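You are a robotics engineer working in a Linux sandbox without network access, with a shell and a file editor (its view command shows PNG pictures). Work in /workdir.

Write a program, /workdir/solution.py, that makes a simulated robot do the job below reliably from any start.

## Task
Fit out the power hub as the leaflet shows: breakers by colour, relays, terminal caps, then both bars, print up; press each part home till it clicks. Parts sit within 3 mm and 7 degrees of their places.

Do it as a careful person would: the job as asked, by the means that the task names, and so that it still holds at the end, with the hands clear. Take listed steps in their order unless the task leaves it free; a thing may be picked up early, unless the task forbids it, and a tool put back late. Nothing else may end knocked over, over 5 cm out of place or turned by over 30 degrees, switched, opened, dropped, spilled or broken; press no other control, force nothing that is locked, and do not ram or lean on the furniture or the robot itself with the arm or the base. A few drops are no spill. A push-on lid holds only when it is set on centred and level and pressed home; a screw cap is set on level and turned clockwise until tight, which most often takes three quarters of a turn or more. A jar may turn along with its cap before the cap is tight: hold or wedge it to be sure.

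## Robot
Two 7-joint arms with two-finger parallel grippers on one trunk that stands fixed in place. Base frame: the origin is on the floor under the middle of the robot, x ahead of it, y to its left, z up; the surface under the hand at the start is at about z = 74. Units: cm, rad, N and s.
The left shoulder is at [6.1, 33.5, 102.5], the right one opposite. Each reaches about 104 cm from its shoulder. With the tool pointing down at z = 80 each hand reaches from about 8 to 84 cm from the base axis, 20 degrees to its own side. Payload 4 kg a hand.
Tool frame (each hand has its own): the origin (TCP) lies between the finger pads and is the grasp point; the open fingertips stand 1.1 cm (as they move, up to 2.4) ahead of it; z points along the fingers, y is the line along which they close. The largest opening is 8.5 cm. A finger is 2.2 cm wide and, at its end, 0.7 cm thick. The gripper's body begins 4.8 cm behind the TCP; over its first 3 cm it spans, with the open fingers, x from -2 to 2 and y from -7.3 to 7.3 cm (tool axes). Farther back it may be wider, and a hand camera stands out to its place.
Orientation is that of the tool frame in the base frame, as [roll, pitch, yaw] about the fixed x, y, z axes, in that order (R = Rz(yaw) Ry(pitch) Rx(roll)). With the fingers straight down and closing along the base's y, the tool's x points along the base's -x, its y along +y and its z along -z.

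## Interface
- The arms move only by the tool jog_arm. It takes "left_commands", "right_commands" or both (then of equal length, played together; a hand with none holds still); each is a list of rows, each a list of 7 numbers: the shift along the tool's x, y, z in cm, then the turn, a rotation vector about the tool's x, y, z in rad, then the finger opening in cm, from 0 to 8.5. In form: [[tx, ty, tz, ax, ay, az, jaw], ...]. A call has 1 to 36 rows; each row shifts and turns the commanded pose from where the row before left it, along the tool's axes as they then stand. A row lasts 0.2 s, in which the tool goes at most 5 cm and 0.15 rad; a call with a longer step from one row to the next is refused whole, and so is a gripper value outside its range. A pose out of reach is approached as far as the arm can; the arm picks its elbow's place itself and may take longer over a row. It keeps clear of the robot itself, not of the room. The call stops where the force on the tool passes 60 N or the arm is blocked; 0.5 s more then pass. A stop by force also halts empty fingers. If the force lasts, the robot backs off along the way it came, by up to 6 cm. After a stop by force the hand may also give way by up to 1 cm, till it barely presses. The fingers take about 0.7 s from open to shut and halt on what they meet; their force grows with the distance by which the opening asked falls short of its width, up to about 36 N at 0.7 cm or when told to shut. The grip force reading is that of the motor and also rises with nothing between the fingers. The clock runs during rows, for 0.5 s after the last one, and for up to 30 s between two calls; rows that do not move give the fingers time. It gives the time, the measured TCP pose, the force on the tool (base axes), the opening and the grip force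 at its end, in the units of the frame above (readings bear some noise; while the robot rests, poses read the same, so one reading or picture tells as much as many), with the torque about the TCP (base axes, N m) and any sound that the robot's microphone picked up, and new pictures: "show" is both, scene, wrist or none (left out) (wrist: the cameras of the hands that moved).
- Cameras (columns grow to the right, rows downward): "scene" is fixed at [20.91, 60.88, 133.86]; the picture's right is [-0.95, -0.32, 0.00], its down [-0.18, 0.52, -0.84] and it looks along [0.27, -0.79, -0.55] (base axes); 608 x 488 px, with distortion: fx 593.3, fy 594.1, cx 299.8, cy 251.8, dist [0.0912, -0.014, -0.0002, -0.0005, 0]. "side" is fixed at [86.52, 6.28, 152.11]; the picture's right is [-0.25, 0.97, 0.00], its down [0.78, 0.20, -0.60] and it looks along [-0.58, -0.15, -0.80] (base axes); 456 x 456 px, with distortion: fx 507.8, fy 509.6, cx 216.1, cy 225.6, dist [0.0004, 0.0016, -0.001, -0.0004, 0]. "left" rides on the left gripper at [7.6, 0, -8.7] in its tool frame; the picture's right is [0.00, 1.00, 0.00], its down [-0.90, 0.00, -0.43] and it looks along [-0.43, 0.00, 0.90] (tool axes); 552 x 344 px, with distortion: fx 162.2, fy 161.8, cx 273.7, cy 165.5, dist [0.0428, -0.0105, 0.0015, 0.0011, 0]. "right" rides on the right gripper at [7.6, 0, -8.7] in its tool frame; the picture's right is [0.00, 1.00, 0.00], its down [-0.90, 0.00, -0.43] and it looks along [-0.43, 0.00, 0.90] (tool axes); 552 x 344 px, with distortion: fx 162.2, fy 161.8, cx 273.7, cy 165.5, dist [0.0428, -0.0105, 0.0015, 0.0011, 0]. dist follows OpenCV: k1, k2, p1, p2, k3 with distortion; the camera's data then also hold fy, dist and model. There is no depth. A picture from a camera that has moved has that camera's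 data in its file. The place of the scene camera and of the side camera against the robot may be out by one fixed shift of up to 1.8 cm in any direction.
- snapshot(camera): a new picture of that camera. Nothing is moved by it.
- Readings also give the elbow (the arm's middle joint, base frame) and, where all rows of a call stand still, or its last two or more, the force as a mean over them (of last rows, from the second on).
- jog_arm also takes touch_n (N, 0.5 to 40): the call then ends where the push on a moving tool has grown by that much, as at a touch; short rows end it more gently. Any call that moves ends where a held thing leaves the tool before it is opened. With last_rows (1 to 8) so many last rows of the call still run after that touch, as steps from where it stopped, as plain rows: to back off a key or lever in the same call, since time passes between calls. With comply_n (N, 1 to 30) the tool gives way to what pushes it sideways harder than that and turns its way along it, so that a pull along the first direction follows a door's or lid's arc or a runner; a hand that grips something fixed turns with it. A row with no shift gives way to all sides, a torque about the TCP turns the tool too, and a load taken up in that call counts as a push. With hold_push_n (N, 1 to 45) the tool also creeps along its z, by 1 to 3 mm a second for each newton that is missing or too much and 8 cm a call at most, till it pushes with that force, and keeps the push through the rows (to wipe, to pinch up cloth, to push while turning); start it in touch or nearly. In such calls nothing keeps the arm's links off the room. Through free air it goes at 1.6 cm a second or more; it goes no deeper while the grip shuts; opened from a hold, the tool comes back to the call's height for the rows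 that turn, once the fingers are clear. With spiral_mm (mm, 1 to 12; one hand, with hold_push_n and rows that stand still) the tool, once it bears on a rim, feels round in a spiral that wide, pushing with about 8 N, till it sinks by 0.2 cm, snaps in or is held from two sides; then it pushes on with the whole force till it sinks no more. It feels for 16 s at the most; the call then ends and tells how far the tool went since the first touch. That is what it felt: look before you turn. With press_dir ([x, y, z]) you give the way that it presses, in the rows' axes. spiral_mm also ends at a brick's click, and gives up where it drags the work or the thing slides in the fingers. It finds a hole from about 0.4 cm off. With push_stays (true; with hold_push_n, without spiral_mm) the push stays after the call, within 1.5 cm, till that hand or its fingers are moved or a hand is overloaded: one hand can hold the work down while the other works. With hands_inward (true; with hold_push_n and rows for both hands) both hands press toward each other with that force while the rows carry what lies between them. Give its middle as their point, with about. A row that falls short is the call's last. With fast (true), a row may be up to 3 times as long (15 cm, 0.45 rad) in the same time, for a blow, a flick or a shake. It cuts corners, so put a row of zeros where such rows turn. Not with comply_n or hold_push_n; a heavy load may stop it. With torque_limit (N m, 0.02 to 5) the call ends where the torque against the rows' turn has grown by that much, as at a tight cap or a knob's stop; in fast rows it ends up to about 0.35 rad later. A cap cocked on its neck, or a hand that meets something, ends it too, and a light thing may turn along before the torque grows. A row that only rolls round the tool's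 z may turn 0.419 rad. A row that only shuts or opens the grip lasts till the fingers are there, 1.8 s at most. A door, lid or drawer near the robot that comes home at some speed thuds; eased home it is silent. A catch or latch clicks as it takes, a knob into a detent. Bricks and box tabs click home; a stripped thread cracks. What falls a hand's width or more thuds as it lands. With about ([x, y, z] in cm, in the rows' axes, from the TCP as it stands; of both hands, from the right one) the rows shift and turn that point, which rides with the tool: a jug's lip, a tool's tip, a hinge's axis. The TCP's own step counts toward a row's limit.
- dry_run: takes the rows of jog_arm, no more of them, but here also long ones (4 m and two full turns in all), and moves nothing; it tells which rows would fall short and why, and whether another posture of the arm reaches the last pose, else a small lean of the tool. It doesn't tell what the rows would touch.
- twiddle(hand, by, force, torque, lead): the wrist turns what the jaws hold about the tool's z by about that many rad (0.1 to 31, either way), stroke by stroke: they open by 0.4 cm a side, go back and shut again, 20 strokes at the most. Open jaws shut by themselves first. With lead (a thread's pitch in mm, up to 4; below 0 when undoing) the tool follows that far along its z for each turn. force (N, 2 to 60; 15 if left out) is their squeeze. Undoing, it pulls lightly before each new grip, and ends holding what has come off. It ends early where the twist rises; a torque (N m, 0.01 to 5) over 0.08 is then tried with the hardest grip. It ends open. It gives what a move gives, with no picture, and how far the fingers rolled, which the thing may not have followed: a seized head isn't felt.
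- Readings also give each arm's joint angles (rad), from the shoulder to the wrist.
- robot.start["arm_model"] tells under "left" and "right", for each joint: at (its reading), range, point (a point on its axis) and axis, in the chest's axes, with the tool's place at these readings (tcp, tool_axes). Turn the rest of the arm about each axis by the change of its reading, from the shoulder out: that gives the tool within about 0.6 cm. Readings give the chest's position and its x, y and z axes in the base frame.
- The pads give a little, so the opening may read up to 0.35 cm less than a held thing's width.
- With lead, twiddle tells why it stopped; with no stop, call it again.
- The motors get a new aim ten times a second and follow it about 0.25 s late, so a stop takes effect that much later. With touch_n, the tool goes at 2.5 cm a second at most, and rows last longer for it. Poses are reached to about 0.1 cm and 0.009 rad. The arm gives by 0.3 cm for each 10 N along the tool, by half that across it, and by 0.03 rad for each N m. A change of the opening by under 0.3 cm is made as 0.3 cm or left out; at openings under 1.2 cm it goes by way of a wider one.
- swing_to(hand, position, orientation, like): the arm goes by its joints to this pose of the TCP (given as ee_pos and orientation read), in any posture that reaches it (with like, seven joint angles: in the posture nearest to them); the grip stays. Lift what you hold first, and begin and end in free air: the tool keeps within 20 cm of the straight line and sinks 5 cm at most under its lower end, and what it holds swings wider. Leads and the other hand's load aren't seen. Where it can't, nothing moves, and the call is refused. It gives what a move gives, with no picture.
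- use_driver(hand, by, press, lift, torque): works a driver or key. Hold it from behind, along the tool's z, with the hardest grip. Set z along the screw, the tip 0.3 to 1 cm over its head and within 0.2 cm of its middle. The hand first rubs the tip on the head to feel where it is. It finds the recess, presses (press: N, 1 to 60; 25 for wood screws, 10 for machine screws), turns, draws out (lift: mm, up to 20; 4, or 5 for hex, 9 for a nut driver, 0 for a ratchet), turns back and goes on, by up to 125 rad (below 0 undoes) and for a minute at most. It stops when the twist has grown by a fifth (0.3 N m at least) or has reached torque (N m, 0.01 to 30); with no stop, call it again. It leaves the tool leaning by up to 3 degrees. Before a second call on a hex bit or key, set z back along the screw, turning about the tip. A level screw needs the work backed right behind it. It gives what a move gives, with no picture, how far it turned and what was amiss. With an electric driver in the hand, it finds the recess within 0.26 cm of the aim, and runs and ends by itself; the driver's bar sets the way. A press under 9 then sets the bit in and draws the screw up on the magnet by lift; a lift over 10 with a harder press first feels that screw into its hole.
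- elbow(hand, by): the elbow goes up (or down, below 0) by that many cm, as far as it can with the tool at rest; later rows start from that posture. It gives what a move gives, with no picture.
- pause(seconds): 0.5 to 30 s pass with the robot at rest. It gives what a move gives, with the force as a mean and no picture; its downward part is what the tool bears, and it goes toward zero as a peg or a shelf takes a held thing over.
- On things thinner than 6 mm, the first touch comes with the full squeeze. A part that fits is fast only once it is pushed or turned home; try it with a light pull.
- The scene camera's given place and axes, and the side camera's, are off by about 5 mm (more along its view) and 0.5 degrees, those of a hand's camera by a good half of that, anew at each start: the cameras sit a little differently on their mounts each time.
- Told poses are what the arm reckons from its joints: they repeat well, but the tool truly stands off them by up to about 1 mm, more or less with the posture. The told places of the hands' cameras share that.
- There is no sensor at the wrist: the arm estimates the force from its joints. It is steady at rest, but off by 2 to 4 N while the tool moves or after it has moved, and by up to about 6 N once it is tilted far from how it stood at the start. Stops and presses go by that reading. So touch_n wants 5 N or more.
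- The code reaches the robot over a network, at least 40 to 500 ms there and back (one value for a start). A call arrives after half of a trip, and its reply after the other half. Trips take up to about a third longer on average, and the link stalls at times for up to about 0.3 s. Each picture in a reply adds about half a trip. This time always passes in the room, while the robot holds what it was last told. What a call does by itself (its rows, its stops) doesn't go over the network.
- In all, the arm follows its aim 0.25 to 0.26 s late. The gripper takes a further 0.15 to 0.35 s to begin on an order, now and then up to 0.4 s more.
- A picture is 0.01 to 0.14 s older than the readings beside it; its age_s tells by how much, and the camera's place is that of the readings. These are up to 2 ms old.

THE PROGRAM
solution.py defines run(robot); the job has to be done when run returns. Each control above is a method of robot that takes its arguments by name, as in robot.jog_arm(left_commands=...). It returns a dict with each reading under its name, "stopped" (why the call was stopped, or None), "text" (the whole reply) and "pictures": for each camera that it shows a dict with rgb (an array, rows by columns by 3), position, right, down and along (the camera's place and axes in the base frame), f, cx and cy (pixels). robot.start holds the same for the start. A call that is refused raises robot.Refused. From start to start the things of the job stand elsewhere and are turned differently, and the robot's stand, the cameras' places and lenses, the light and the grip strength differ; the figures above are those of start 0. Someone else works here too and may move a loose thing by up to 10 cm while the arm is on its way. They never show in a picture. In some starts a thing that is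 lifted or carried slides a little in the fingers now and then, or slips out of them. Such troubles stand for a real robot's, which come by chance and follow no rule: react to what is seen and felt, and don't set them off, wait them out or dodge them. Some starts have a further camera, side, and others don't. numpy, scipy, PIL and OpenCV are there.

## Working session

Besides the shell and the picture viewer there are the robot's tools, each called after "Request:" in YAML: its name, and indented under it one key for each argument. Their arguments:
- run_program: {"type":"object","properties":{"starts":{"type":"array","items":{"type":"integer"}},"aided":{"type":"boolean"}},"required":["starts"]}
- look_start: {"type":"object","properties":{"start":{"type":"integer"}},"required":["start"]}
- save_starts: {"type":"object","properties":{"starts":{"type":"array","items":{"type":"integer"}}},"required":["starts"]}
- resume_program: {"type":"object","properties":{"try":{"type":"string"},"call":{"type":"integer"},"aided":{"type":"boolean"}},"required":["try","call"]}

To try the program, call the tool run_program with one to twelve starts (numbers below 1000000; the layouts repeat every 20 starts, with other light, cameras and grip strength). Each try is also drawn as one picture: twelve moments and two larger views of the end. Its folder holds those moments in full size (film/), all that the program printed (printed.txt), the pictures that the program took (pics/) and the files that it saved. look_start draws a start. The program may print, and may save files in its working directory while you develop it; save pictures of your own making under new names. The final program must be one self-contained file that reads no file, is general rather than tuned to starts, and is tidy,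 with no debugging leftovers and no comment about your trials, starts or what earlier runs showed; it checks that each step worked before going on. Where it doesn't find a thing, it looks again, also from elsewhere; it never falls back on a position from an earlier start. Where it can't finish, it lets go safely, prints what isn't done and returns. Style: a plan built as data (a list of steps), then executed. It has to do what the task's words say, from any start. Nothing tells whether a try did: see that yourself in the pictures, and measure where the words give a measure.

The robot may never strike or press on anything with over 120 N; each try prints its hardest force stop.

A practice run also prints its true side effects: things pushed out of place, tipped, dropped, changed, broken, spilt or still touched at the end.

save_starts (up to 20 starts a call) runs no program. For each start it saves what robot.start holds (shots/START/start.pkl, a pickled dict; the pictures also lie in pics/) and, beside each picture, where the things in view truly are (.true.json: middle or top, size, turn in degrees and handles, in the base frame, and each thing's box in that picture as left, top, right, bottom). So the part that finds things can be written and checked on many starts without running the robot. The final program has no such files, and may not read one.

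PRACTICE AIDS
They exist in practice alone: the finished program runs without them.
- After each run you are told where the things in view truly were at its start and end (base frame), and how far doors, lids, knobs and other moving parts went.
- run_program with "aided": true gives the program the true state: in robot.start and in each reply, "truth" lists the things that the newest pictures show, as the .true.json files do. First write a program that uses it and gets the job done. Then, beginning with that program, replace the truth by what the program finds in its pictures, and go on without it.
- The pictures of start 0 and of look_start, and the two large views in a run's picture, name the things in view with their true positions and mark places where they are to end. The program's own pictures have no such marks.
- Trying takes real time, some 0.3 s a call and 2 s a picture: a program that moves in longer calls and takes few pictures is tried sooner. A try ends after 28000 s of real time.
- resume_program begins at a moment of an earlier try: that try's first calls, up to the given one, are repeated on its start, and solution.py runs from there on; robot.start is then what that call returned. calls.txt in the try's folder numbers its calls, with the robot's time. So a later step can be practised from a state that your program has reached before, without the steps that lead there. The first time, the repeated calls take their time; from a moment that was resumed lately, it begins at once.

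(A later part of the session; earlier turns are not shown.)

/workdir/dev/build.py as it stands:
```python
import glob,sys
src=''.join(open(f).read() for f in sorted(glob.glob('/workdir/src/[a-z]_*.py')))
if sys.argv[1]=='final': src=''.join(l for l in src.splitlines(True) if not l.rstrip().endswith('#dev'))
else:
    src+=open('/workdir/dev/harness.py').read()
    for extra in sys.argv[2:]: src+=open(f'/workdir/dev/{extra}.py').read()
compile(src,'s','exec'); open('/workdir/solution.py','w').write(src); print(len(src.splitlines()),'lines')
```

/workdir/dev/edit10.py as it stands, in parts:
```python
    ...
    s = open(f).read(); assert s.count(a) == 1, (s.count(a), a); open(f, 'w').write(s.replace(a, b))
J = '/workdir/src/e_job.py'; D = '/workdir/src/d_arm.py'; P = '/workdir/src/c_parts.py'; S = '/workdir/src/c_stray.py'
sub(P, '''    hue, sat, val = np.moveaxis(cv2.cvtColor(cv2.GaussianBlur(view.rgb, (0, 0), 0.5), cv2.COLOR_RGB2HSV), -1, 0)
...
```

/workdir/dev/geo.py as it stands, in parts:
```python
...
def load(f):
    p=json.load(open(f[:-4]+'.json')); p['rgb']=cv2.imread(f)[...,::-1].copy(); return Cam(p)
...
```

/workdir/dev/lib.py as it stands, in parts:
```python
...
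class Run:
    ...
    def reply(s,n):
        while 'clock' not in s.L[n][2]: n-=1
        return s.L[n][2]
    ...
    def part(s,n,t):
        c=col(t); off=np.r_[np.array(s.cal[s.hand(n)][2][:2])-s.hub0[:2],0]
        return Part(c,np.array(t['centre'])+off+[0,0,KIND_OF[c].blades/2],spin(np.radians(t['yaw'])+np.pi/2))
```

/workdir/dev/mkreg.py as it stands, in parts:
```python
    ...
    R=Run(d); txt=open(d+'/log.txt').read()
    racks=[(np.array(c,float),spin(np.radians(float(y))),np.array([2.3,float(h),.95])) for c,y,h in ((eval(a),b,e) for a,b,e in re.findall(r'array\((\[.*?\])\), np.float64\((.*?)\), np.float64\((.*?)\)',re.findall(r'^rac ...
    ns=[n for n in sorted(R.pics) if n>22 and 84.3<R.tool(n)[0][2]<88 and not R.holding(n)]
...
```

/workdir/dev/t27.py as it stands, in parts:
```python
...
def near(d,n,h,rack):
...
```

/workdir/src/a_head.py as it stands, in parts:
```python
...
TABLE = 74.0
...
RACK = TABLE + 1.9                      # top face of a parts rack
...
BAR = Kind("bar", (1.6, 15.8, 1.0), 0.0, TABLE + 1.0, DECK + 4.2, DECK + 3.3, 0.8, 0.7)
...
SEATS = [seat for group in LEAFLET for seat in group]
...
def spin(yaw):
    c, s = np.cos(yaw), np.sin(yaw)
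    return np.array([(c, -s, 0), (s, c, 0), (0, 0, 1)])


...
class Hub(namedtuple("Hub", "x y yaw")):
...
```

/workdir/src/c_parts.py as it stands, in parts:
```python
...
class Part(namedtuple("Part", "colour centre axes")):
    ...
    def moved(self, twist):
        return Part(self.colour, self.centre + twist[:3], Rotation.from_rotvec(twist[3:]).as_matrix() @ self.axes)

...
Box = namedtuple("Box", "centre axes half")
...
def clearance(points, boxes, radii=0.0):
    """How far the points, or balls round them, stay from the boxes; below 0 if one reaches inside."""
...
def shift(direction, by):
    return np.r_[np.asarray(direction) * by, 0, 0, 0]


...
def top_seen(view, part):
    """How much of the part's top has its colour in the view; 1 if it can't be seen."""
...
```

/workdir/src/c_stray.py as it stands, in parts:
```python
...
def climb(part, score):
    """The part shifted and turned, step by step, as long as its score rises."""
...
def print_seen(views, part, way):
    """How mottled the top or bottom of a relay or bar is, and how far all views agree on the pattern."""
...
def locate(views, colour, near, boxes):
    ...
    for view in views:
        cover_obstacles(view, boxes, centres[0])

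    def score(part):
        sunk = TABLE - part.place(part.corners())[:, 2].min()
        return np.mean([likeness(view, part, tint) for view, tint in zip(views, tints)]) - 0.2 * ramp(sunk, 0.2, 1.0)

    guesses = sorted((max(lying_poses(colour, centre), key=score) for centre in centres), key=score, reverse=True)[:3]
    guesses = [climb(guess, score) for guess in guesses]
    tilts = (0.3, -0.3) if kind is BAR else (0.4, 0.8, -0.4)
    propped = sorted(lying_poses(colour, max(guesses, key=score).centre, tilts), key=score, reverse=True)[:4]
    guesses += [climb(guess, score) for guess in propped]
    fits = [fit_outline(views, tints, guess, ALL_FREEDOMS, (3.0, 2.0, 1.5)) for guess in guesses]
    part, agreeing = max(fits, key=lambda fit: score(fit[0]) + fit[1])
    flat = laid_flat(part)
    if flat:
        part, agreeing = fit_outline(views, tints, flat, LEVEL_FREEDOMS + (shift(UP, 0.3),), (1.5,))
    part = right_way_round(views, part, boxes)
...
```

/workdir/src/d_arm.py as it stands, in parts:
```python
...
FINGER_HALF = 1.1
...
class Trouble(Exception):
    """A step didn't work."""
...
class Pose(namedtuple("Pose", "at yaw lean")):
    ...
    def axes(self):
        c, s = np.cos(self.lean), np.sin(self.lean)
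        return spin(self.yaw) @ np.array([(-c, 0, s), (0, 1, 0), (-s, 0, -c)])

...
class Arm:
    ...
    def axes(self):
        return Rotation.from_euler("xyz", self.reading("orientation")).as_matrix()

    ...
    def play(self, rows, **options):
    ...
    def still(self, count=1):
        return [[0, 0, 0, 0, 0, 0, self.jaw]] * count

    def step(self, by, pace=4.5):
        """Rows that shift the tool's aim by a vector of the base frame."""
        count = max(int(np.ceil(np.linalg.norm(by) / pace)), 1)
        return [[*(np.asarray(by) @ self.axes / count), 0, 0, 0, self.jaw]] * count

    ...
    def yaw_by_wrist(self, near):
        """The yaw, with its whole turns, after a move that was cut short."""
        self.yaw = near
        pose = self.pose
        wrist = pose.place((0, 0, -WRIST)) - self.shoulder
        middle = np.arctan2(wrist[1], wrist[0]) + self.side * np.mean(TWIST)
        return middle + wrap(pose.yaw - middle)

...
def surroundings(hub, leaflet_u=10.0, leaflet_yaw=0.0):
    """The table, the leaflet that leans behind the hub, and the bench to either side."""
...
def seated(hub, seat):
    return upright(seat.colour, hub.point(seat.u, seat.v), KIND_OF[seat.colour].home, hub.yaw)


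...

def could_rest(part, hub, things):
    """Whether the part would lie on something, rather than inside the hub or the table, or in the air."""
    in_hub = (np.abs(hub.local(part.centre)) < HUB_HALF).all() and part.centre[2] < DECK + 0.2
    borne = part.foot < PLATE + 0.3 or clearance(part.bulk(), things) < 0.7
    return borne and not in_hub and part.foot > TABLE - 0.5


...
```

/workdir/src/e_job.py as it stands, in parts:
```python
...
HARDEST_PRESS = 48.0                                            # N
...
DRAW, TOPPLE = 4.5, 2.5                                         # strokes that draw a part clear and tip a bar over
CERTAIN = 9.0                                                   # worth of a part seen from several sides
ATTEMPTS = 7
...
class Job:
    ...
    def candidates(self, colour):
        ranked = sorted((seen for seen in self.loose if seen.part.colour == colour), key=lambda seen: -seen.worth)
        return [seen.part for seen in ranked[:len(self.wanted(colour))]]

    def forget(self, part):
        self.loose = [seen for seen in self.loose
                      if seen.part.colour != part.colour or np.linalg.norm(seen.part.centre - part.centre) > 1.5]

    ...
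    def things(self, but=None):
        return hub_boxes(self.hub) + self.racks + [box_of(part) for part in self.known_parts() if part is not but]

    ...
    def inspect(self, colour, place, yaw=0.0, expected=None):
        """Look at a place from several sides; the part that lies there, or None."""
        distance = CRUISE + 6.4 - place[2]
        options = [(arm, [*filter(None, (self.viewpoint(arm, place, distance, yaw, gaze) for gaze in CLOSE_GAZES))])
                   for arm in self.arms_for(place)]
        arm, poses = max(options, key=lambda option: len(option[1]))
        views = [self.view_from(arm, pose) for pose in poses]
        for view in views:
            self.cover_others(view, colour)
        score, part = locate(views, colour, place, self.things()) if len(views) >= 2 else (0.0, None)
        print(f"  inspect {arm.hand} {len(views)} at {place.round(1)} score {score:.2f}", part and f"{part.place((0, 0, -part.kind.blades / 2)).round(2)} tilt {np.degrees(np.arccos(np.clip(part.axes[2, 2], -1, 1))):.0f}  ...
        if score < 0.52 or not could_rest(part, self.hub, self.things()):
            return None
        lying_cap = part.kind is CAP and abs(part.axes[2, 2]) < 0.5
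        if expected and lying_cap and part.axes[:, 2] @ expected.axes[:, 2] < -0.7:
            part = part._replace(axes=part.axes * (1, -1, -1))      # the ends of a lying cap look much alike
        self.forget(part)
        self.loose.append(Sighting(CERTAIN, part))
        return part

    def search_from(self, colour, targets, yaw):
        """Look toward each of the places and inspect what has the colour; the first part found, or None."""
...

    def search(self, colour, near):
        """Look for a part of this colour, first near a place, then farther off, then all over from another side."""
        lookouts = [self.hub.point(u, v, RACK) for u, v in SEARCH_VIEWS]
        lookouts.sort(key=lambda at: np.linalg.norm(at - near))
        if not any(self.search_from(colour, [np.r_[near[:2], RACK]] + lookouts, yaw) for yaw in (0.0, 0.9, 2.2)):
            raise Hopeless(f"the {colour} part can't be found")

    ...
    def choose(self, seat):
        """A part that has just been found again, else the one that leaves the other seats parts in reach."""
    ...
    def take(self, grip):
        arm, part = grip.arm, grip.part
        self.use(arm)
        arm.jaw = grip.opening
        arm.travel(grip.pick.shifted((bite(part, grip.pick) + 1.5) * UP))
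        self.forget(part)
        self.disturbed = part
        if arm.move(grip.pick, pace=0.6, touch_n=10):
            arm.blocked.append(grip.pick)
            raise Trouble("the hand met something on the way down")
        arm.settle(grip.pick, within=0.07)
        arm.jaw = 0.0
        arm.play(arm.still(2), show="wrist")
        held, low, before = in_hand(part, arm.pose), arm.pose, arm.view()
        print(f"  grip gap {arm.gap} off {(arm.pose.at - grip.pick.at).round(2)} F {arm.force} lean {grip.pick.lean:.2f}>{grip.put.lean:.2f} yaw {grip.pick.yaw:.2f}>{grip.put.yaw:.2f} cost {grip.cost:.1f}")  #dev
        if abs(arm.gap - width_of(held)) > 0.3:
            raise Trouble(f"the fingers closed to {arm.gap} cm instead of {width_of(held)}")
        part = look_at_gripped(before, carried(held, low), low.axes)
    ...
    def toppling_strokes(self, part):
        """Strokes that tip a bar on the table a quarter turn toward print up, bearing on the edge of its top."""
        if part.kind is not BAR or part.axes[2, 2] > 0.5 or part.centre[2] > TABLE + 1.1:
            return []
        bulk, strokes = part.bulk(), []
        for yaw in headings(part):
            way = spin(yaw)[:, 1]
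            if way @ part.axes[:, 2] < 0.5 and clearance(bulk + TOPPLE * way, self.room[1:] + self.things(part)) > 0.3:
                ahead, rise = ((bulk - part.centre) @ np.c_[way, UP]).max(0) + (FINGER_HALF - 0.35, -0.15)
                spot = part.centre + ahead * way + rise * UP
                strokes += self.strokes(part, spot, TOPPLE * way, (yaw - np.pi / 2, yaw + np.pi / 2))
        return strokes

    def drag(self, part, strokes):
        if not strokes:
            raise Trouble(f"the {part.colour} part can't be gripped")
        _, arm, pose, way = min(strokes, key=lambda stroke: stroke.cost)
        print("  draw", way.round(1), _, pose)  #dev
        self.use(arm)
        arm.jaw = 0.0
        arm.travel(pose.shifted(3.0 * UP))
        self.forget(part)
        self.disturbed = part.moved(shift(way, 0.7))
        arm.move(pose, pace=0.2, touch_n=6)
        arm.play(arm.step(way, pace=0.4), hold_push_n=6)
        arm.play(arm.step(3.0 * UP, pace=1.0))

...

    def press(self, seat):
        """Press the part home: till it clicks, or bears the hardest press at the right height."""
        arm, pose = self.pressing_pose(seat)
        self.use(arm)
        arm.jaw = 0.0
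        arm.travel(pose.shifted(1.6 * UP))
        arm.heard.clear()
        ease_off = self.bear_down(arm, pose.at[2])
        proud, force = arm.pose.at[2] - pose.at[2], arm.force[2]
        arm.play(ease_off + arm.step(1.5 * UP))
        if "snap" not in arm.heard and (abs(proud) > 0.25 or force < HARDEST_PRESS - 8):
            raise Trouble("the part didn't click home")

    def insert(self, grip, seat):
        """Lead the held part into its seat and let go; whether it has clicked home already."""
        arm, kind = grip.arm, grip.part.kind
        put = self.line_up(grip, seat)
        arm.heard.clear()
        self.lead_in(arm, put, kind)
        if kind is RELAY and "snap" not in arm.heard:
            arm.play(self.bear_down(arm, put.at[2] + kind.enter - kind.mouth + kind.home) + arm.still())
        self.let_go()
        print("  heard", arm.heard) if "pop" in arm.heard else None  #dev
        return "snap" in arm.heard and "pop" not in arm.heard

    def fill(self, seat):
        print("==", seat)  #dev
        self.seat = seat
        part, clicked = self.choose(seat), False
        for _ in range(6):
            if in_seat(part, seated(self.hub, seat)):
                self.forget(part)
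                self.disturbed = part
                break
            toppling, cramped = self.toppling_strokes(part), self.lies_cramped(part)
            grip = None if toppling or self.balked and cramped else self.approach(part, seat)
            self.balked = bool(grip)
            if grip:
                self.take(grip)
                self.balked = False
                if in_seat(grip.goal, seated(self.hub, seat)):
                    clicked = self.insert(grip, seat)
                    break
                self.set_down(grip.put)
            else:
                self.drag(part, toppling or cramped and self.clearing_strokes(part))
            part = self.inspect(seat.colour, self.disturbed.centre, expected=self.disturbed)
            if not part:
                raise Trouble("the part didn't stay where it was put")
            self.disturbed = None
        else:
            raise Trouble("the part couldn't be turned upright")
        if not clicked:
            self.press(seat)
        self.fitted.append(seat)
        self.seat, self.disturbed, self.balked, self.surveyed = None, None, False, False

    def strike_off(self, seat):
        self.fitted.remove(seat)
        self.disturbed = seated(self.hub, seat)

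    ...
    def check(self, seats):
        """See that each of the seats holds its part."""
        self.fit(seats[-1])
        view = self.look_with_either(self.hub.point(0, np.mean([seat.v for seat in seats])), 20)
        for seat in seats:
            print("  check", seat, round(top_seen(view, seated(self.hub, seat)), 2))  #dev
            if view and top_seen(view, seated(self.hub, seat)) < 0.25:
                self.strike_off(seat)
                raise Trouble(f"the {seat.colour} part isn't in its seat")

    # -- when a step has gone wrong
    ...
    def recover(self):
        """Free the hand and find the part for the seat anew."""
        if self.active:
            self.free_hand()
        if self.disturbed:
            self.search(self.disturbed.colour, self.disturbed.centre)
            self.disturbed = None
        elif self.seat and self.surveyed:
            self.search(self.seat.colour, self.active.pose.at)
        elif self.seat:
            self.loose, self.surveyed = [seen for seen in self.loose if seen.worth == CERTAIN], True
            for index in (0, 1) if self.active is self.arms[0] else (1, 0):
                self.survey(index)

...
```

```bash
cd /workdir; cat > dev/edit11.py <<'E'
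def sub(f, a, b):
    s = open(f).read(); assert s.count(a) == 1, (s.count(a), a); open(f, 'w').write(s.replace(a, b))
J = '/workdir/src/e_job.py'; D = '/workdir/src/d_arm.py'; P = '/workdir/src/c_parts.py'; S = '/workdir/src/c_stray.py'
sub(D, '''def could_rest(part, hub, things):
    """Whether the part would lie on something, rather than inside the hub or the table, or in the air."""
''', '''def could_rest(part, hub, things, room):
    """Whether the part would lie on something, rather than inside the hub, table or leaflet, or in the air."""
''')
sub(D, '''    return borne and not in_hub and part.foot > TABLE - 0.5
''', '''    return borne and not in_hub and part.foot > TABLE - 0.5 and clearance(part.centre[None], room[1:2]) > 0
''')
sub(J, "not could_rest(part, self.hub, self.things()):", "not could_rest(part, self.hub, self.things(), self.room):")
sub(J, '''    def search(self, colour, near):
        """Look for a part of this colour, first near a place, then farther off, then all over from another side."""
''', '''    def search(self, colour, near, put_off=False):
        """Look for a part of this colour, first near a place, then farther off, then all over from another side."""
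''')
sub(J, '''        if not any(self.search_from(colour, [np.r_[near[:2], RACK]] + lookouts, yaw) for yaw in (0.0, 0.9, 2.2)):
            raise Hopeless''', '''        found = any(self.search_from(colour, [np.r_[near[:2], RACK]] + lookouts, yaw) for yaw in (0.0, 0.9, 2.2))
        if not found and not put_off:
            raise Hopeless''')
sub(J, '''            self.search(self.disturbed.colour, self.disturbed.centre)
''', '''            colour = self.disturbed.colour
            self.search(colour, self.disturbed.centre, can_wait=bool(self.candidates(colour)))
''')
s = open(J).read().replace('put_off', 'can_wait'); open(J, 'w').write(s)
sub(J, '''            print("  check", seat, round(top_seen(view, seated(self.hub, seat)), 2))  #dev
            if view and top_seen(view, seated(self.hub, seat)) < 0.25:
                self.strike_off(seat)
                raise Trouble(f"the {seat.colour} part isn't in its seat")
''', '''            part = seated(self.hub, seat)
            print("  check", seat, round(top_seen(view, part), 2), round(print_seen([view], part, 1)[0], 2))  #dev
            if view and (top_seen(view, part) < 0.25 or part.kind is BAR and print_seen([view], part, 1)[0] < 0.04):
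                self.strike_off(seat)
                raise Trouble(f"the {seat.colour} part isn't in its seat as it should be")
''')
E
python3 dev/edit11.py; python3 dev/build.py dev bardrops; python3 - <<'E'
import glob,cv2,numpy as np
ims=[cv2.imread(sorted(glob.glob(f'/workdir/runs/{d}/pics/*.png'))[-1])[20:220,90:460] for d in ('025_start213','017_start140','017_start157')]
cv2.imwrite('/workdir/v/t.png',np.hstack(ims))
print([sorted(glob.glob(f'/workdir/runs/{d}/pics/*.png'))[-1] for d in ('025_start213','017_start140','017_start157')])
E
tail -2 runs/025_start213/calls.txt; tail -2 runs/017_start140/calls.txt
```

```text
1988 lines
['/workdir/runs/025_start213/pics/327_right.png', '/workdir/runs/017_start140/pics/991_right.png', '/workdir/runs/017_start157/pics/837_left.png']
280 639.4 s jog_arm
281 642.6 s jog_arm
1014 926.2 s jog_arm
1015 929.6 s jog_arm
```

View /workdir/v/t.png

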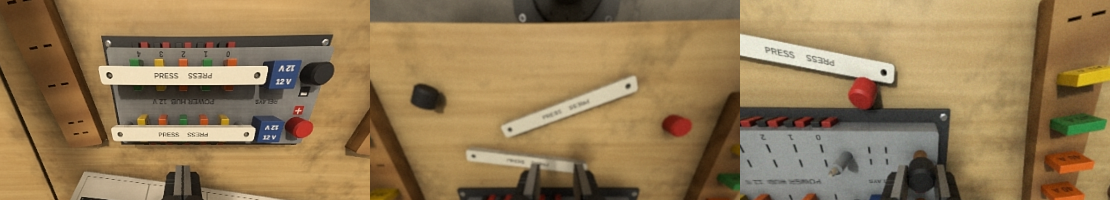

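Request:
run_program:
  starts: [41,48,46,62,73,99]

```text
start 41: the program ran to its end; ended at 1764 s after 614 calls; force stops 0; side effects: none; picture: runs/029_start41/film.png
truly, at the start (base frame, cm): relay middle [56.0, 19.3, 76.5], turned -24.0 degrees; relay middle [55.9, -19.2, 76.5], turned 7.0 degrees; orange breaker middle [47.3, 23.2, 76.4], turned -24.0 degrees; green breaker middle [38.4, -21.2, 76.4], turned 7.0 degrees; orange breaker middle [36.3, 28.1, 76.4], turned -24.0 degrees; yellow breaker middle [46.3, -20.3, 76.4], turned 7.0 degrees; green breaker middle [34.4, -21.7, 76.4], turned 7.0 degrees; yellow breaker middle [40.0, 26.5, 76.4], turned -24.0 degrees; orange breaker middle [50.3, -19.9, 76.4], turned 7.0 degrees; green breaker middle [43.6, 24.8, 76.4], turned -24.0 degrees; orange breaker middle [50.9, 21.6, 76.4], turned -24.0 degrees; yellow breaker middle [42.4, -20.8, 76.4], turned 7.0 degrees; black terminal cap middle [30.1, -5.8, 75.0], turned 31.0 degrees; retaining bar middle [35.2, 0.1, 74.5], turned -98.0 degrees; red terminal cap middle [29.6, 1.0, 75.0], turned -83.0 degrees; retaining bar middle [42.2, -1.3, 74.5], turned -85.0 degrees
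truly, at the end (base frame, cm): relay middle [55.5, 5.2, 77.9], turned -90.0 degrees; relay middle [49.5, 5.2, 77.9], turned -90.0 degrees; orange breaker middle [49.5, 0.0, 77.7], turned -90.0 degrees; green breaker middle [55.5, -4.8, 77.7], turned 90.0 degrees; orange breaker middle [49.5, -4.8, 77.7], turned -90.0 degrees; yellow breaker middle [49.5, -7.2, 77.7], turned 90.0 degrees; green breaker middle [49.5, -9.6, 77.7], turned 90.0 degrees; yellow breaker middle [55.5, 0.0, 77.7], turned -90.0 degrees; orange breaker middle [55.5, -7.2, 77.7], turned 90.0 degrees; green breaker middle [49.5, -2.4, 77.7], turned -90.0 degrees; orange breaker middle [55.5, -2.4, 77.7], turned -90.0 degrees; yellow breaker middle [55.5, -9.6, 77.7], turned 90.0 degrees; black terminal cap middle [49.5, 9.3, 78.2], turned 31.0 degrees; retaining bar middle [49.5, -4.8, 80.0], turned -90.0 degrees; red terminal cap middle [55.5, 9.3, 78.2], turned -83.0 degrees; retaining bar middle [55.5, -4.8, 80.0], turned -90.0 degrees
 white bar at -3.8 cm in the far row: the part didn't stay where it was put
 white bar at -3.8 cm in the far row: the part couldn't be turned upright
 white bar at -3.8 cm in the far row: the part couldn't be turned upright
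 white bar at -3.8 cm in the far row: the part couldn't be turned upright
 white bar at -3.8 cm in the near row: the part couldn't be turned upright
The hub is fitted out.
 calls 614 clock 1763.7

start 48: the program ran to its end; ended at 858 s after 372 calls; force stops 0; side effects: none; picture: runs/029_start48/film.png
truly, at the start (base frame, cm): relay middle [67.4, 25.0, 76.5], turned 11.0 degrees; relay middle [70.9, -21.2, 76.5], turned 4.0 degrees; orange breaker middle [58.0, 23.1, 76.4], turned 11.0 degrees; green breaker middle [53.4, -22.5, 76.4], turned 4.0 degrees; orange breaker middle [46.3, 20.7, 76.4], turned 11.0 degrees; yellow breaker middle [61.4, -21.9, 76.4], turned 4.0 degrees; green breaker middle [49.4, -22.8, 76.4], turned 4.0 degrees; yellow breaker middle [50.2, 21.5, 76.4], turned 11.0 degrees; orange breaker middle [65.4, -21.6, 76.4], turned 4.0 degrees; green breaker middle [54.1, 22.3, 76.4], turned 11.0 degrees; orange breaker middle [62.0, 23.9, 76.4], turned 11.0 degrees; yellow breaker middle [57.4, -22.2, 76.4], turned 4.0 degrees; black terminal cap middle [54.7, -14.4, 75.0], turned -113.0 degrees; retaining bar middle [50.9, 0.4, 74.5], turned -92.0 degrees; red terminal cap middle [46.6, 6.0, 75.0], turned -19.0 degrees; retaining bar middle [56.0, -2.0, 74.5], turned -86.0 degrees
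truly, at the end (base frame, cm): relay middle [70.5, 5.2, 77.9], turned 90.0 degrees; relay middle [64.5, 5.2, 77.9], turned 90.0 degrees; orange breaker middle [70.5, -2.4, 77.7], turned -89.0 degrees; green breaker middle [70.5, -4.8, 77.7], turned 90.0 degrees; orange breaker middle [64.5, -4.8, 77.7], turned -90.0 degrees; yellow breaker middle [64.5, -7.2, 77.7], turned 91.0 degrees; green breaker middle [64.5, -9.6, 77.7], turned 90.0 degrees; yellow breaker middle [70.5, 0.0, 77.7], turned -90.0 degrees; orange breaker middle [70.5, -7.2, 77.7], turned 90.0 degrees; green breaker middle [64.5, -2.4, 77.7], turned -90.0 degrees; orange breaker middle [64.5, 0.0, 77.7], turned -90.0 degrees; yellow breaker middle [70.5, -9.6, 77.7], turned 90.0 degrees; black terminal cap middle [64.5, 9.3, 78.2], turned -117.0 degrees; retaining bar middle [64.5, -4.8, 80.0], turned -90.0 degrees; red terminal cap middle [70.5, 9.3, 78.2], turned -19.0 degrees; retaining bar middle [70.5, -4.8, 80.0], turned -90.0 degrees
The hub is fitted out.
 calls 372 clock 858.2

start 46: the program ran to its end; ended at 762 s after 326 calls; force stops 0; side effects: none; picture: runs/029_start46/film.png
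truly, at the start (base frame, cm): relay middle [65.0, 19.6, 76.5], turned -7.0 degrees; relay middle [65.7, -20.1, 76.5], turned 4.0 degrees; orange breaker middle [55.4, 20.8, 76.4], turned -7.0 degrees; green breaker middle [48.1, -21.2, 76.4], turned 4.0 degrees; orange breaker middle [43.5, 22.2, 76.4], turned -7.0 degrees; yellow breaker middle [56.1, -20.7, 76.4], turned 4.0 degrees; green breaker middle [44.1, -21.5, 76.4], turned 4.0 degrees; yellow breaker middle [47.5, 21.7, 76.4], turned -7.0 degrees; orange breaker middle [60.1, -20.5, 76.4], turned 4.0 degrees; green breaker middle [51.5, 21.3, 76.4], turned -7.0 degrees; orange breaker middle [59.4, 20.3, 76.4], turned -7.0 degrees; yellow breaker middle [52.1, -21.0, 76.4], turned 4.0 degrees; black terminal cap middle [41.3, -12.8, 75.0], turned 64.0 degrees; retaining bar middle [45.6, -4.7, 74.5], turned -87.0 degrees; red terminal cap middle [39.7, -7.0, 75.0], turned 61.0 degrees; retaining bar middle [52.0, 0.2, 74.5], turned -93.0 degrees
truly, at the end (base frame, cm): relay middle [65.5, 5.2, 77.9], turned -90.0 degrees; relay middle [59.5, 5.2, 77.9], turned 90.0 degrees; orange breaker middle [59.5, 0.0, 77.7], turned -90.0 degrees; green breaker middle [59.5, -9.6, 77.7], turned 90.0 degrees; orange breaker middle [59.5, -4.8, 77.7], turned -90.0 degrees; yellow breaker middle [59.5, -7.2, 77.7], turned 90.0 degrees; green breaker middle [65.5, -4.8, 77.7], turned 90.0 degrees; yellow breaker middle [65.5, 0.0, 77.7], turned -90.0 degrees; orange breaker middle [65.5, -7.2, 77.7], turned 90.0 degrees; green breaker middle [59.5, -2.4, 77.7], turned -90.0 degrees; orange breaker middle [65.5, -2.4, 77.7], turned -90.0 degrees; yellow breaker middle [65.5, -9.6, 77.7], turned 90.0 degrees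; black terminal cap middle [59.5, 9.3, 78.2], turned 64.0 degrees; retaining bar middle [65.5, -4.8, 80.0], turned -90.0 degrees; red terminal cap middle [65.5, 9.3, 78.2], turned 62.0 degrees; retaining bar middle [59.5, -4.8, 80.0], turned -90.0 degrees
The hub is fitted out.
 calls 326 clock 761.8

start 62: the program ran to its end; ended at 735 s after 334 calls; force stops 0; side effects: none; picture: runs/029_start62/film.png
truly, at the start (base frame, cm): relay middle [54.1, 15.8, 76.5], turned 5.0 degrees; relay middle [54.6, -27.0, 76.5], turned -1.0 degrees; orange breaker middle [44.6, 14.9, 76.4], turned 5.0 degrees; green breaker middle [37.0, -26.7, 76.4], turned -1.0 degrees; orange breaker middle [32.6, 13.9, 76.4], turned 5.0 degrees; yellow breaker middle [45.0, -26.8, 76.4], turned -1.0 degrees; green breaker middle [33.0, -26.6, 76.4], turned -1.0 degrees; yellow breaker middle [36.6, 14.2, 76.4], turned 5.0 degrees; orange breaker middle [49.0, -26.9, 76.4], turned -1.0 degrees; green breaker middle [40.6, 14.6, 76.4], turned 5.0 degrees; orange breaker middle [48.6, 15.3, 76.4], turned 5.0 degrees; yellow breaker middle [41.0, -26.8, 76.4], turned -1.0 degrees; black terminal cap middle [32.6, -19.5, 75.0], turned -44.0 degrees; retaining bar middle [31.5, -3.8, 74.5], turned -62.0 degrees; red terminal cap middle [36.3, 6.2, 75.0], turned -93.0 degrees; retaining bar middle [41.0, -4.2, 74.5], turned -98.0 degrees
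truly, at the end (base frame, cm): relay middle [49.5, 0.2, 77.9], turned 90.0 degrees; relay middle [55.5, 0.2, 77.9], turned -90.0 degrees; orange breaker middle [55.5, -7.4, 77.7], turned -90.0 degrees; green breaker middle [49.5, -14.6, 77.7], turned 90.0 degrees; orange breaker middle [49.5, -9.8, 77.7], turned -90.0 degrees; yellow breaker middle [55.5, -14.6, 77.7], turned 90.0 degrees; green breaker middle [55.5, -9.8, 77.7], turned 91.0 degrees; yellow breaker middle [55.5, -5.0, 77.7], turned -90.0 degrees; orange breaker middle [55.5, -12.2, 77.7], turned 90.0 degrees; green breaker middle [49.5, -7.4, 77.7], turned -90.0 degrees; orange breaker middle [49.5, -5.0, 77.7], turned -90.0 degrees; yellow breaker middle [49.5, -12.2, 77.7], turned 90.0 degrees; black terminal cap middle [49.5, 4.3, 78.2], turned -41.0 degrees; retaining bar middle [55.5, -4.7, 80.7], turned 90.0 degrees; red terminal cap middle [55.5, 4.3, 78.2], turned -95.0 degrees; retaining bar middle [49.5, -9.8, 80.0], turned -90.0 degrees
The hub is fitted out.
 calls 334 clock 735.0

start 73: the program ran to its end; ended at 802 s after 342 calls; force stops 0; side effects: none; picture: runs/029_start73/film.png
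truly, at the start (base frame, cm): relay middle [57.8, 17.8, 76.5], turned -9.0 degrees; relay middle [56.3, -24.2, 76.5], turned 9.0 degrees; orange breaker middle [48.4, 19.3, 76.4], turned -9.0 degrees; green breaker middle [38.9, -26.9, 76.4], turned 9.0 degrees; orange breaker middle [36.5, 21.2, 76.4], turned -9.0 degrees; yellow breaker middle [46.8, -25.7, 76.4], turned 9.0 degrees; green breaker middle [35.0, -27.5, 76.4], turned 9.0 degrees; yellow breaker middle [40.5, 20.6, 76.4], turned -9.0 degrees; orange breaker middle [50.8, -25.1, 76.4], turned 9.0 degrees; green breaker middle [44.4, 19.9, 76.4], turned -9.0 degrees; orange breaker middle [52.3, 18.7, 76.4], turned -9.0 degrees; yellow breaker middle [42.9, -26.3, 76.4], turned 9.0 degrees; black terminal cap middle [28.8, -26.0, 75.0], turned -159.0 degrees; retaining bar middle [32.9, -9.0, 74.5], turned -100.0 degrees; red terminal cap middle [37.8, 5.9, 75.0], turned -152.0 degrees; retaining bar middle [40.3, -8.3, 74.5], turned -105.0 degrees
truly, at the end (base frame, cm): relay middle [55.5, 0.2, 77.9], turned 90.0 degrees; relay middle [49.5, 0.2, 77.9], turned 90.0 degrees; orange breaker middle [55.5, -7.4, 77.7], turned -90.0 degrees; green breaker middle [49.5, -14.6, 77.7], turned 90.0 degrees; orange breaker middle [49.5, -9.8, 77.7], turned -90.0 degrees; yellow breaker middle [55.5, -14.6, 77.7], turned 90.0 degrees; green breaker middle [55.5, -9.8, 77.7], turned 90.0 degrees; yellow breaker middle [55.5, -5.0, 77.7], turned -91.0 degrees; orange breaker middle [55.5, -12.2, 77.7], turned 89.0 degrees; green breaker middle [49.5, -7.4, 77.7], turned -89.0 degrees; orange breaker middle [49.5, -5.0, 77.7], turned -90.0 degrees; yellow breaker middle [49.5, -12.2, 77.7], turned 90.0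 degrees; black terminal cap middle [49.5, 4.3, 78.2], turned -159.0 degrees; retaining bar middle [49.5, -9.8, 80.0], turned -90.0 degrees; red terminal cap middle [55.5, 4.3, 78.2], turned -155.0 degrees; retaining bar middle [55.5, -9.8, 80.0], turned -90.0 degrees
 white bar at -3.8 cm in the far row: the hand met something on the way down
 white bar at -3.8 cm in the near row: the white part can't be gripped
 white bar at -3.8 cm in the near row: the fingers closed to 1.0 cm instead of 1.6
 white bar at -3.8 cm in the near row: the white part isn't where it was
The hub is fitted out.
 calls 342 clock 802.3

start 99: the program ran to its end; ended at 786 s after 343 calls; force stops 0; side effects: none; picture: runs/029_start99/film.png
truly, at the start (base frame, cm): relay middle [65.4, 22.9, 76.5], turned -25.0 degrees; relay middle [64.0, -15.7, 76.5], turned 4.0 degrees; orange breaker middle [56.7, 26.9, 76.4], turned -25.0 degrees; green breaker middle [46.4, -16.9, 76.4], turned 4.0 degrees; orange breaker middle [45.8, 31.9, 76.4], turned -25.0 degrees; yellow breaker middle [54.4, -16.4, 76.4], turned 4.0 degrees; green breaker middle [42.4, -17.2, 76.4], turned 4.0 degrees; yellow breaker middle [49.4, 30.3, 76.4], turned -25.0 degrees; orange breaker middle [58.4, -16.1, 76.4], turned 4.0 degrees; green breaker middle [53.1, 28.6, 76.4], turned -25.0 degrees; orange breaker middle [60.3, 25.2, 76.4], turned -25.0 degrees; yellow breaker middle [50.4, -16.7, 76.4], turned 4.0 degrees; black terminal cap middle [40.4, 1.4, 75.0], turned 96.0 degrees; retaining bar middle [44.1, 6.7, 74.5], turned -89.0 degrees; red terminal cap middle [39.5, 24.7, 75.0], turned -109.0 degrees; retaining bar middle [49.3, -0.3, 74.5], turned -97.0 degrees
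truly, at the end (base frame, cm): relay middle [65.5, 10.2, 77.9], turned -90.0 degrees; relay middle [59.5, 10.2, 77.9], turned -90.0 degrees; orange breaker middle [59.5, 0.2, 77.7], turned -90.0 degrees; green breaker middle [65.5, 0.2, 77.7], turned 90.0 degrees; orange breaker middle [59.5, 5.0, 77.7], turned -91.0 degrees; yellow breaker middle [65.5, -4.6, 77.7], turned 90.0 degrees; green breaker middle [59.5, -4.6, 77.7], turned 90.0 degrees; yellow breaker middle [65.5, 5.0, 77.7], turned -90.0 degrees; orange breaker middle [65.5, -2.2, 77.7], turned 90.0 degrees; green breaker middle [59.5, 2.6, 77.7], turned -90.0 degrees; orange breaker middle [65.5, 2.6, 77.7], turned -90.0 degrees; yellow breaker middle [59.5, -2.2, 77.7], turned 90.0 degrees; black terminal cap middle [59.5, 14.3, 78.2], turned 97.0 degrees; retaining bar middle [59.5, 0.2, 80.0], turned -90.0 degrees; red terminal cap middle [65.5, 14.3, 78.2], turned -109.0 degrees; retaining bar middle [65.5, 0.2, 80.0], turned -90.0 degrees
The hub is fitted out.
 calls 343 clock 785.6
```

```bash
cd /workdir; f() { awk '/DROPPED/{p=1} p' runs/029_start$1/log.txt | grep -v "gripped 0\|^==\|    !\|spots" | sed 's/array//g; s/np.float64//g; s/  */ /g; s/\(\.[0-9][0-9]\)[0-9]*/\1/g' | cut -c1-125; }; echo --62; f 62 | head -24; echo --41; f 41 | grep -v "lead\|held" | head -22
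```

```text
--62
 DROPPED at [ 46.7 -10.8 87.1]
Could not yet fit the white bar at -3.8 cm in the far row: DROPPED
 inspect right 4 at [38. -7.4 76.3] score 0.35 [37.98 -6.02 75.8 ] tilt 90 foot 75.00 []
 inspect right 4 at [ 34.2 -10. 76.3] score 0.00 None []
 inspect right 4 at [43.8 1.8 76.3] score 0.53 [42.85 1.78 75.76] tilt 0 foot 75.26 []
 look right 0.86 moved [-0.04 -0.04 0. ] 0.0 at [42.81 1.74 75.76] yaw 97.2 rack 0.0
 grip gap 1.6 off [ 0.01 -0.04 0.03] F [-0.29 0.4 1.46] lean -0.05>-0.05 yaw 0.13>-1.57 cost 3.5
 held 0.49 shift [-0. 0.02 0.15] turn [-0. -0.01 0. ] marks 5/5 [ 0.01 -0.02] -0.00
 lead (0, 0) aim 0.70 depth 0.36 off [0.05 0.03] F [-1.66 -0.79 7.33]
 lead (0, 0) aim 1.15 depth 0.67 off [0.05 0.03] F [-2.38 -2.15 9.3 ]
 press 0.25/12(-4,-2) 0.24/20(-5,-3) 0.23/27(-4,-2) 0.22/36(-5,-4) 0.20/43(-5,-3) 0.19/47(-4,-4) 0.18/48(-4,-3) [] lean -0.03
 look right 0.95 moved [-0.11 -0.2 0. ] 0.2 at [40.89 -4.3 74.5 ] yaw 172.0 rack 0.0
 grip gap 1.6 off [-0.03 0.03 -0.01] F [-0.82 -0.62 1.82] lean 0.00>0.00 yaw -1.71>-1.57 cost 5.7
 DROPPED at [ 46. -10.2 87.1]
Could not yet fit the white bar at -3.8 cm in the near row: DROPPED
 inspect right 4 at [35.2 -9.4 76.3] score 0.87 [34.79 -9.28 74.5 ] tilt 180 foot 74.00 []
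 draw [-2.5 -0.4 0. ] 0.10 Pose(at=([33.26, -9.54 , 77.25]), yaw=(0.16), lean=0.0)
 inspect right 4 at [33.1 -9.6 74.5] score 0.84 [32.02 -9.68 74.8 ] tilt 90 foot 74.00 []
 draw [-2.4 -0.6 0. ] 0.13 Pose(at=([30.80, -9.95, 77.85]), yaw=(0.22), lean=0.0)
 inspect right 4 at [ 30.3 -10.1 74.8] score 0.89 [31.11 -9.95 74.5 ] tilt 0 foot 74.00 []
 look right 0.95 moved [ 0.02 -0.01 0. ] 0.1 at [31.13 -9.96 74.5 ] yaw 13.0 rack 0.0
 grip gap 1.6 off [ 0.03 0.05 -0.04] F [ 0.11 -0.6 2.01] lean 0.00>0.00 yaw -1.34>-1.57 cost 5.6
 held 0.91 shift [ 0.05 0.01 -0.08] turn [-0. 0.00 0.00] marks 5/5 [0.04 0.01] -0.00
 lead (0, 0) aim 0.70 depth 0.68 off [-0.01 -0.05] F [-0.03 0.26 0.88]
--41
 DROPPED at [48.8 -4.3 87. ]
Could not yet fit the white bar at -3.8 cm in the far row: DROPPED
 inspect left 4 at [41. 4.3 76.3] score 0.60 [38.26 2.63 75.21] tilt 180 foot 74.71 []
 grip gap 1.59 off [ 0.06 0.03 -0.02] F [-0.5 -0.01 -0.09] lean 0.00>-0.00 yaw 0.55>0.00 cost 2.8
 inspect left 4 at [31.3 11. 75.2] score 0.83 [31.51 11.09 74.5 ] tilt 180 foot 74.00 []
 draw [-0.2 2.5 0. ] 0.99 Pose(at=([31.38, 12.63, 77.25 ]), yaw=(1.65), lean=0.0)
 inspect left 4 at [31.4 12.8 74.5] score 0.79 [31.24 13.42 74.5 ] tilt 180 foot 74.00 []
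 draw [ 0.2 -2.5 0. ] 0.98 Pose(at=([31.35, 11.87, 77.25 ]), yaw=(1.64), lean=0.0)
 inspect left 4 at [31.4 11.7 74.5] score 0.00 None []
Could not yet fit the white bar at -3.8 cm in the far row: the part didn't stay where it was put
 inspect left 4 at [34.3 18.3 76.3] score 0.86 [35.71 18.84 74.5 ] tilt 180 foot 74.00 []
 draw [ 0.5 -2.5 0. ] 1.05 Pose(at=([35.99, 17.32 , 77.25]), yaw=(1.75), lean=0.0)
 inspect left 4 at [36. 17.1 74.5] score 0.81 [35.73 18.61 74.5 ] tilt 180 foot 74.00 []
 draw [ 0.5 -2.5 0. ] 1.05 Pose(at=([36.01, 17.08, 77.25]), yaw=(1.75), lean=0.0)
 inspect left 4 at [36.1 16.9 74.5] score 0.82 [35.8 18.46 74.5 ] tilt 180 foot 74.00 []
 draw [ 0.5 -2.5 0. ] 1.05 Pose(at=([36.08, 16.93, 77.25]), yaw=(1.75), lean=0.0)
 inspect left 4 at [36.1 16.7 74.5] score 0.82 [35.86 18.13 74.5 ] tilt 180 foot 74.00 []
 draw [ 0.5 -2.5 0. ] 1.06 Pose(at=([36.16, 16.60, 77.25]), yaw=(1.76), lean=0.0)
 inspect left 4 at [36.2 16.4 74.5] score 0.68 [35.82 18.05 74.5 ] tilt 180 foot 74.00 []
 draw [ 0.5 -2.5 0. ] 1.05 Pose(at=([36.09, 16.52, 77.25]), yaw=(1.75), lean=0.0)
 inspect left 4 at [36.1 16.3 74.5] score 0.83 [35.85 17.85 74.5 ] tilt 180 foot 74.00 []
 draw [ 0.5 -2.5 0. ] 1.05 Pose(at=([36.13, 16.32 , 77.25]), yaw=(1.75), lean=0.0)
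```

```bash
cd /workdir; cat > dev/edit12.py <<'E'
def sub(f, a, b):
    s = open(f).read(); assert s.count(a) == 1, (s.count(a), a); open(f, 'w').write(s.replace(a, b))
J = '/workdir/src/e_job.py'; D = '/workdir/src/d_arm.py'; P = '/workdir/src/c_parts.py'; S = '/workdir/src/c_stray.py'
sub(J, '''    def press(self, seat):
        """Press the part home: till it clicks, or bears the hardest press at the right height."""
''', '''    def press(self, seat, may_be_home=True):
        """Press the part till it clicks; one that may be home already has to bear the hardest press at its height."""
''')
sub(J, '''        if "snap" not in arm.heard and (abs(proud) > 0.25 or force < HARDEST_PRESS - 8):
''', '''        if "snap" not in arm.heard and not (may_be_home and abs(proud) < 0.25 and force > HARDEST_PRESS - 8):
''')
sub(J, '''        part, clicked = self.choose(seat), False
''', '''        part = self.choose(seat)
''')
sub(J, '''                self.disturbed = part
                break
''', '''                self.disturbed = part
                self.press(seat)
                break
''')
sub(J, '''                    clicked = self.insert(grip, seat)
                    break
''', '''                    self.insert(grip, seat)
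                    break
''')
sub(J, '''        if not clicked:
            self.press(seat)
''', '')
sub(J, '''"""Lead the held part into its seat and let go; whether it has clicked home already."""''', '''"""Lead the held part into its seat, let go, and press it unless it has clicked home already."""''')
sub(J, '''        return "snap" in arm.heard and "pop" not in arm.heard
''', '''        if "snap" not in arm.heard or "pop" in arm.heard:
            self.press(seat, may_be_home="snap" in arm.heard)
''')
sub(S, '''    guesses = [climb(guess, score) for guess in guesses]
''', '''    slides = np.arange(-8, 9) if kind is BAR else [0]
    guesses = [climb(max((guess.moved(shift(guess.axes[:, 1], by)) for by in slides), key=score), score)
               for guess in guesses]
''')
sub(J, '''        arm.play(arm.step(way, pace=0.4), hold_push_n=6)
''', '''        arm.play(arm.still(4) + arm.step(way, pace=0.4), hold_push_n=6)
''')
sub(J, "(FINGER_HALF - 0.35, -0.15)", "(FINGER_HALF - OVERLAP, -0.15)")
sub(J, "CERTAIN = 9.0 ", "OVERLAP = 0.35                                                  # of the fingertips and a bar that they tip over\nCERTAIN = 9.0 ")
E
python3 dev/edit12.py; grep "^cal\|^racks" runs/029_start41/log.txt | head -4 | cut -c1-200; python3 - <<'E'
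import pickle
L=pickle.load(open('/workdir/runs/029_start41/log.pkl','rb'))
for n,name,k,r in L:
    if 'hold_push_n' in k and n<380: print(n,L[n-2][3]['left_ee_pos'],L[n-2][3]['left_contact_force'],(L[n-2][3]['stopped'] or '')[:20],'->',r['left_ee_pos'],r['left_contact_force'])
E
```

```text
cal left [ 0.134 -0.307  0.305  0.004  0.001  0.002] [ 5.2514e+01 -1.0190e+00 -6.0000e-03] [1.08 1.02 0.91]
racks [(array([46.3, 23.6, 75. ]), np.float64(-114.5), np.float64(14.1))]
cal right [-0.135  0.229 -0.16  -0.002 -0.002 -0.   ] [ 5.2391e+01 -8.8900e-01  2.0000e-03] [1.06 1.01 0.92]
racks [(array([46.3, 23.6, 75. ]), np.float64(-114.5), np.float64(14.1)), (array([ 45.1, -20.4,  75. ]), np.float64(96.7), np.float64(14.2))]
272 [31.53, 12.67, 77.37] [-0.3, -0.7, 5.0]  -> [31.31, 15.01, 77.38] [-0.9, -2.6, 5.3]
280 [31.45, 11.86, 77.27] [-0.7, -0.7, 0.7]  -> [31.65, 9.46, 76.4] [-0.2, 2.1, 6.8]
294 [36.09, 17.33, 77.39] [-0.9, 0.4, 4.2]  -> [36.54, 14.83, 76.8] [-0.9, -0.6, 1.4]
302 [36.03, 17.01, 77.39] [0.0, -0.8, 1.8] stopped in row 17 (l -> [36.46, 14.53, 76.77] [-0.3, -0.9, 1.7]
310 [36.06, 16.95, 77.39] [-0.9, -0.4, 5.2]  -> [36.56, 14.49, 77.07] [-0.6, -0.4, 0.7]
318 [36.21, 16.58, 77.4] [-0.7, -2.0, 3.0]  -> [36.7, 14.08, 76.66] [0.6, -0.5, 1.1]
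326 [36.14, 16.54, 77.4] [0.3, -2.0, 2.2] stopped in row 17 (l -> [36.62, 14.08, 76.88] [-0.1, -2.1, 0.4]
334 [36.14, 16.35, 77.39] [-0.4, -1.1, 2.3]  -> [36.64, 13.86, 76.8] [-0.4, -0.4, 1.8]
349 [36.16, 15.65, 77.39] [1.2, -0.4, 5.2]  -> [36.6, 13.23, 76.85] [0.7, -1.0, 2.2]
357 [36.14, 15.58, 77.38] [-0.9, -0.5, 2.4] stopped in row 17 (l -> [36.58, 13.08, 76.91] [1.0, -0.1, 1.3]
365 [36.05, 15.6, 77.4] [0.3, -1.5, 1.3] stopped in row 17 (l -> [36.47, 13.12, 76.87] [-0.2, -0.9, 1.2]
373 [35.9, 16.45, 77.41] [-0.4, -1.1, 3.4] stopped in row 17 (l -> [36.34, 14.02, 76.83] [0.0, -1.1, 1.3]
```

```bash
cd /workdir; cat > dev/topple2.py <<'E'

def _run(robot):
    global OVERLAP
    job = Job(robot); job.hub = Hub(52.45, -0.95, -0.002); job.room = surroundings(job.hub); job.fitted = list(SEATS[:-1])
    for a, hb, fx, w in zip(job.arms, [(52.514, -1.019, -0.006), (52.391, -0.889, 0.002)], [[0.134, -0.307, 0.305, 0.004, 0.001, 0.002], [-0.135, 0.229, -0.16, -0.002, -0.002, 0]], [(1.08, 1.02, .91), (1.06, 1.01, .92)]):
        a.hub = Hub(*hb); a.fix = np.array(fx); a.white = np.array(w); a.yaw = a.yaw_by_wrist(0.0); a.parked = a.hand == 'right'
    job.arms[0].jaw = 0.0
    job.racks = [Box(np.array([46.3, 23.6, 75.]), spin(np.radians(-114.5)), np.array([2.75, 14.1, 0.95]))]
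    def truth():
        return [(t['centre'], t['tilt']) for t in job.active.reply.get('truth', []) if 'bar' in t['name'] and t['centre'][1] > 3]
    part = job.inspect('white', np.array([35.9, 17.7, 74.5]))
    for k, OVERLAP in enumerate((0.35,) * 6 + (0.55,) * 6 + (0.75,) * 4):
        way = np.array([0, -1.0 if k % 4 < 2 else 1.0, 0])
        flat = abs(part.axes[2, 2]) > 0.5
        fake = part if (part.axes[2, 2] < -0.5 if flat else part.axes[:, 2] @ way < 0) else part._replace(axes=part.axes * (-1, 1, -1))
        job.forget(part)
        strokes = [s for s in job.toppling_strokes(fake) if s.way @ way > 0]
        if not strokes: print('T none', k); continue
        t0 = truth(); job.drag(part, strokes)
        part = job.inspect('white', job.disturbed.centre, expected=job.disturbed)
        print('T', k, OVERLAP, t0, '->', truth())
        if not part:
            job.search('white', job.disturbed.centre); part = job.candidates('white')[0]
E
python3 dev/build.py dev topple2
```

```text
1998 lines
```

Request:
resume_program:
  try: "029_start41"
  call: 335
  aided: true

```text
start 41: the program ran to its end; ended at 1239 s after 108 calls; force stops 0; side effects: none; picture: runs/030_start41/film.png
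truly, at the start (base frame, cm): relay middle [56.0, 19.3, 76.5], turned -24.0 degrees; relay middle [55.9, -19.2, 76.5], turned 7.0 degrees; orange breaker middle [47.3, 23.2, 76.4], turned -24.0 degrees; green breaker middle [38.4, -21.2, 76.4], turned 7.0 degrees; orange breaker middle [36.3, 28.1, 76.4], turned -24.0 degrees; yellow breaker middle [46.3, -20.3, 76.4], turned 7.0 degrees; green breaker middle [34.4, -21.7, 76.4], turned 7.0 degrees; yellow breaker middle [40.0, 26.5, 76.4], turned -24.0 degrees; orange breaker middle [50.3, -19.9, 76.4], turned 7.0 degrees; green breaker middle [43.6, 24.8, 76.4], turned -24.0 degrees; orange breaker middle [50.9, 21.6, 76.4], turned -24.0 degrees; yellow breaker middle [42.4, -20.8, 76.4], turned 7.0 degrees; black terminal cap middle [30.1, -5.8, 75.0], turned 31.0 degrees; retaining bar middle [35.2, 0.1, 74.5], turned -98.0 degrees; red terminal cap middle [29.6, 1.0, 75.0], turned -83.0 degrees; retaining bar middle [42.2, -1.3, 74.5], turned -85.0 degrees
truly, at the end (base frame, cm): 
 calls 108 clock 1239.3
```

```bash
cd /workdir; grep "^T\|Error\|Trouble" runs/030_start41/log.txt | cut -c1-150; grep -c inspect runs/030_start41/log.txt
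```

```text
T 0 0.35 [([35.9, 17.3, 74.5], 180)] -> [([35.9, 16.9, 74.5], 180)]
T 1 0.35 [([35.9, 16.9, 74.5], 180)] -> [([35.8, 16.7, 74.5], 180)]
T 2 0.35 [([35.8, 16.7, 74.5], 180)] -> [([35.2, 19.0, 74.5], 180)]
T none 3
T 4 0.35 [([35.2, 19.0, 74.5], 180)] -> []
T 5 0.35 [] -> []
T none 6
T none 7
T 8 0.55 [] -> [([35.4, 16.5, 74.5], 180)]
T 9 0.55 [([35.4, 16.5, 74.5], 180)] -> []
T 10 0.55 [] -> [([35.0, 16.2, 74.5], 180)]
T 11 0.55 [([35.0, 16.2, 74.5], 180)] -> [([34.3, 18.3, 74.5], 180)]
T 12 0.75 [([34.3, 18.3, 74.5], 180)] -> []
T 13 0.75 [] -> [([35.5, 14.0, 74.5], 180)]
T 14 0.75 [([35.5, 14.0, 74.5], 180)] -> [([35.3, 16.2, 74.5], 180)]
T 15 0.75 [([35.3, 16.2, 74.5], 180)] -> []
14
```

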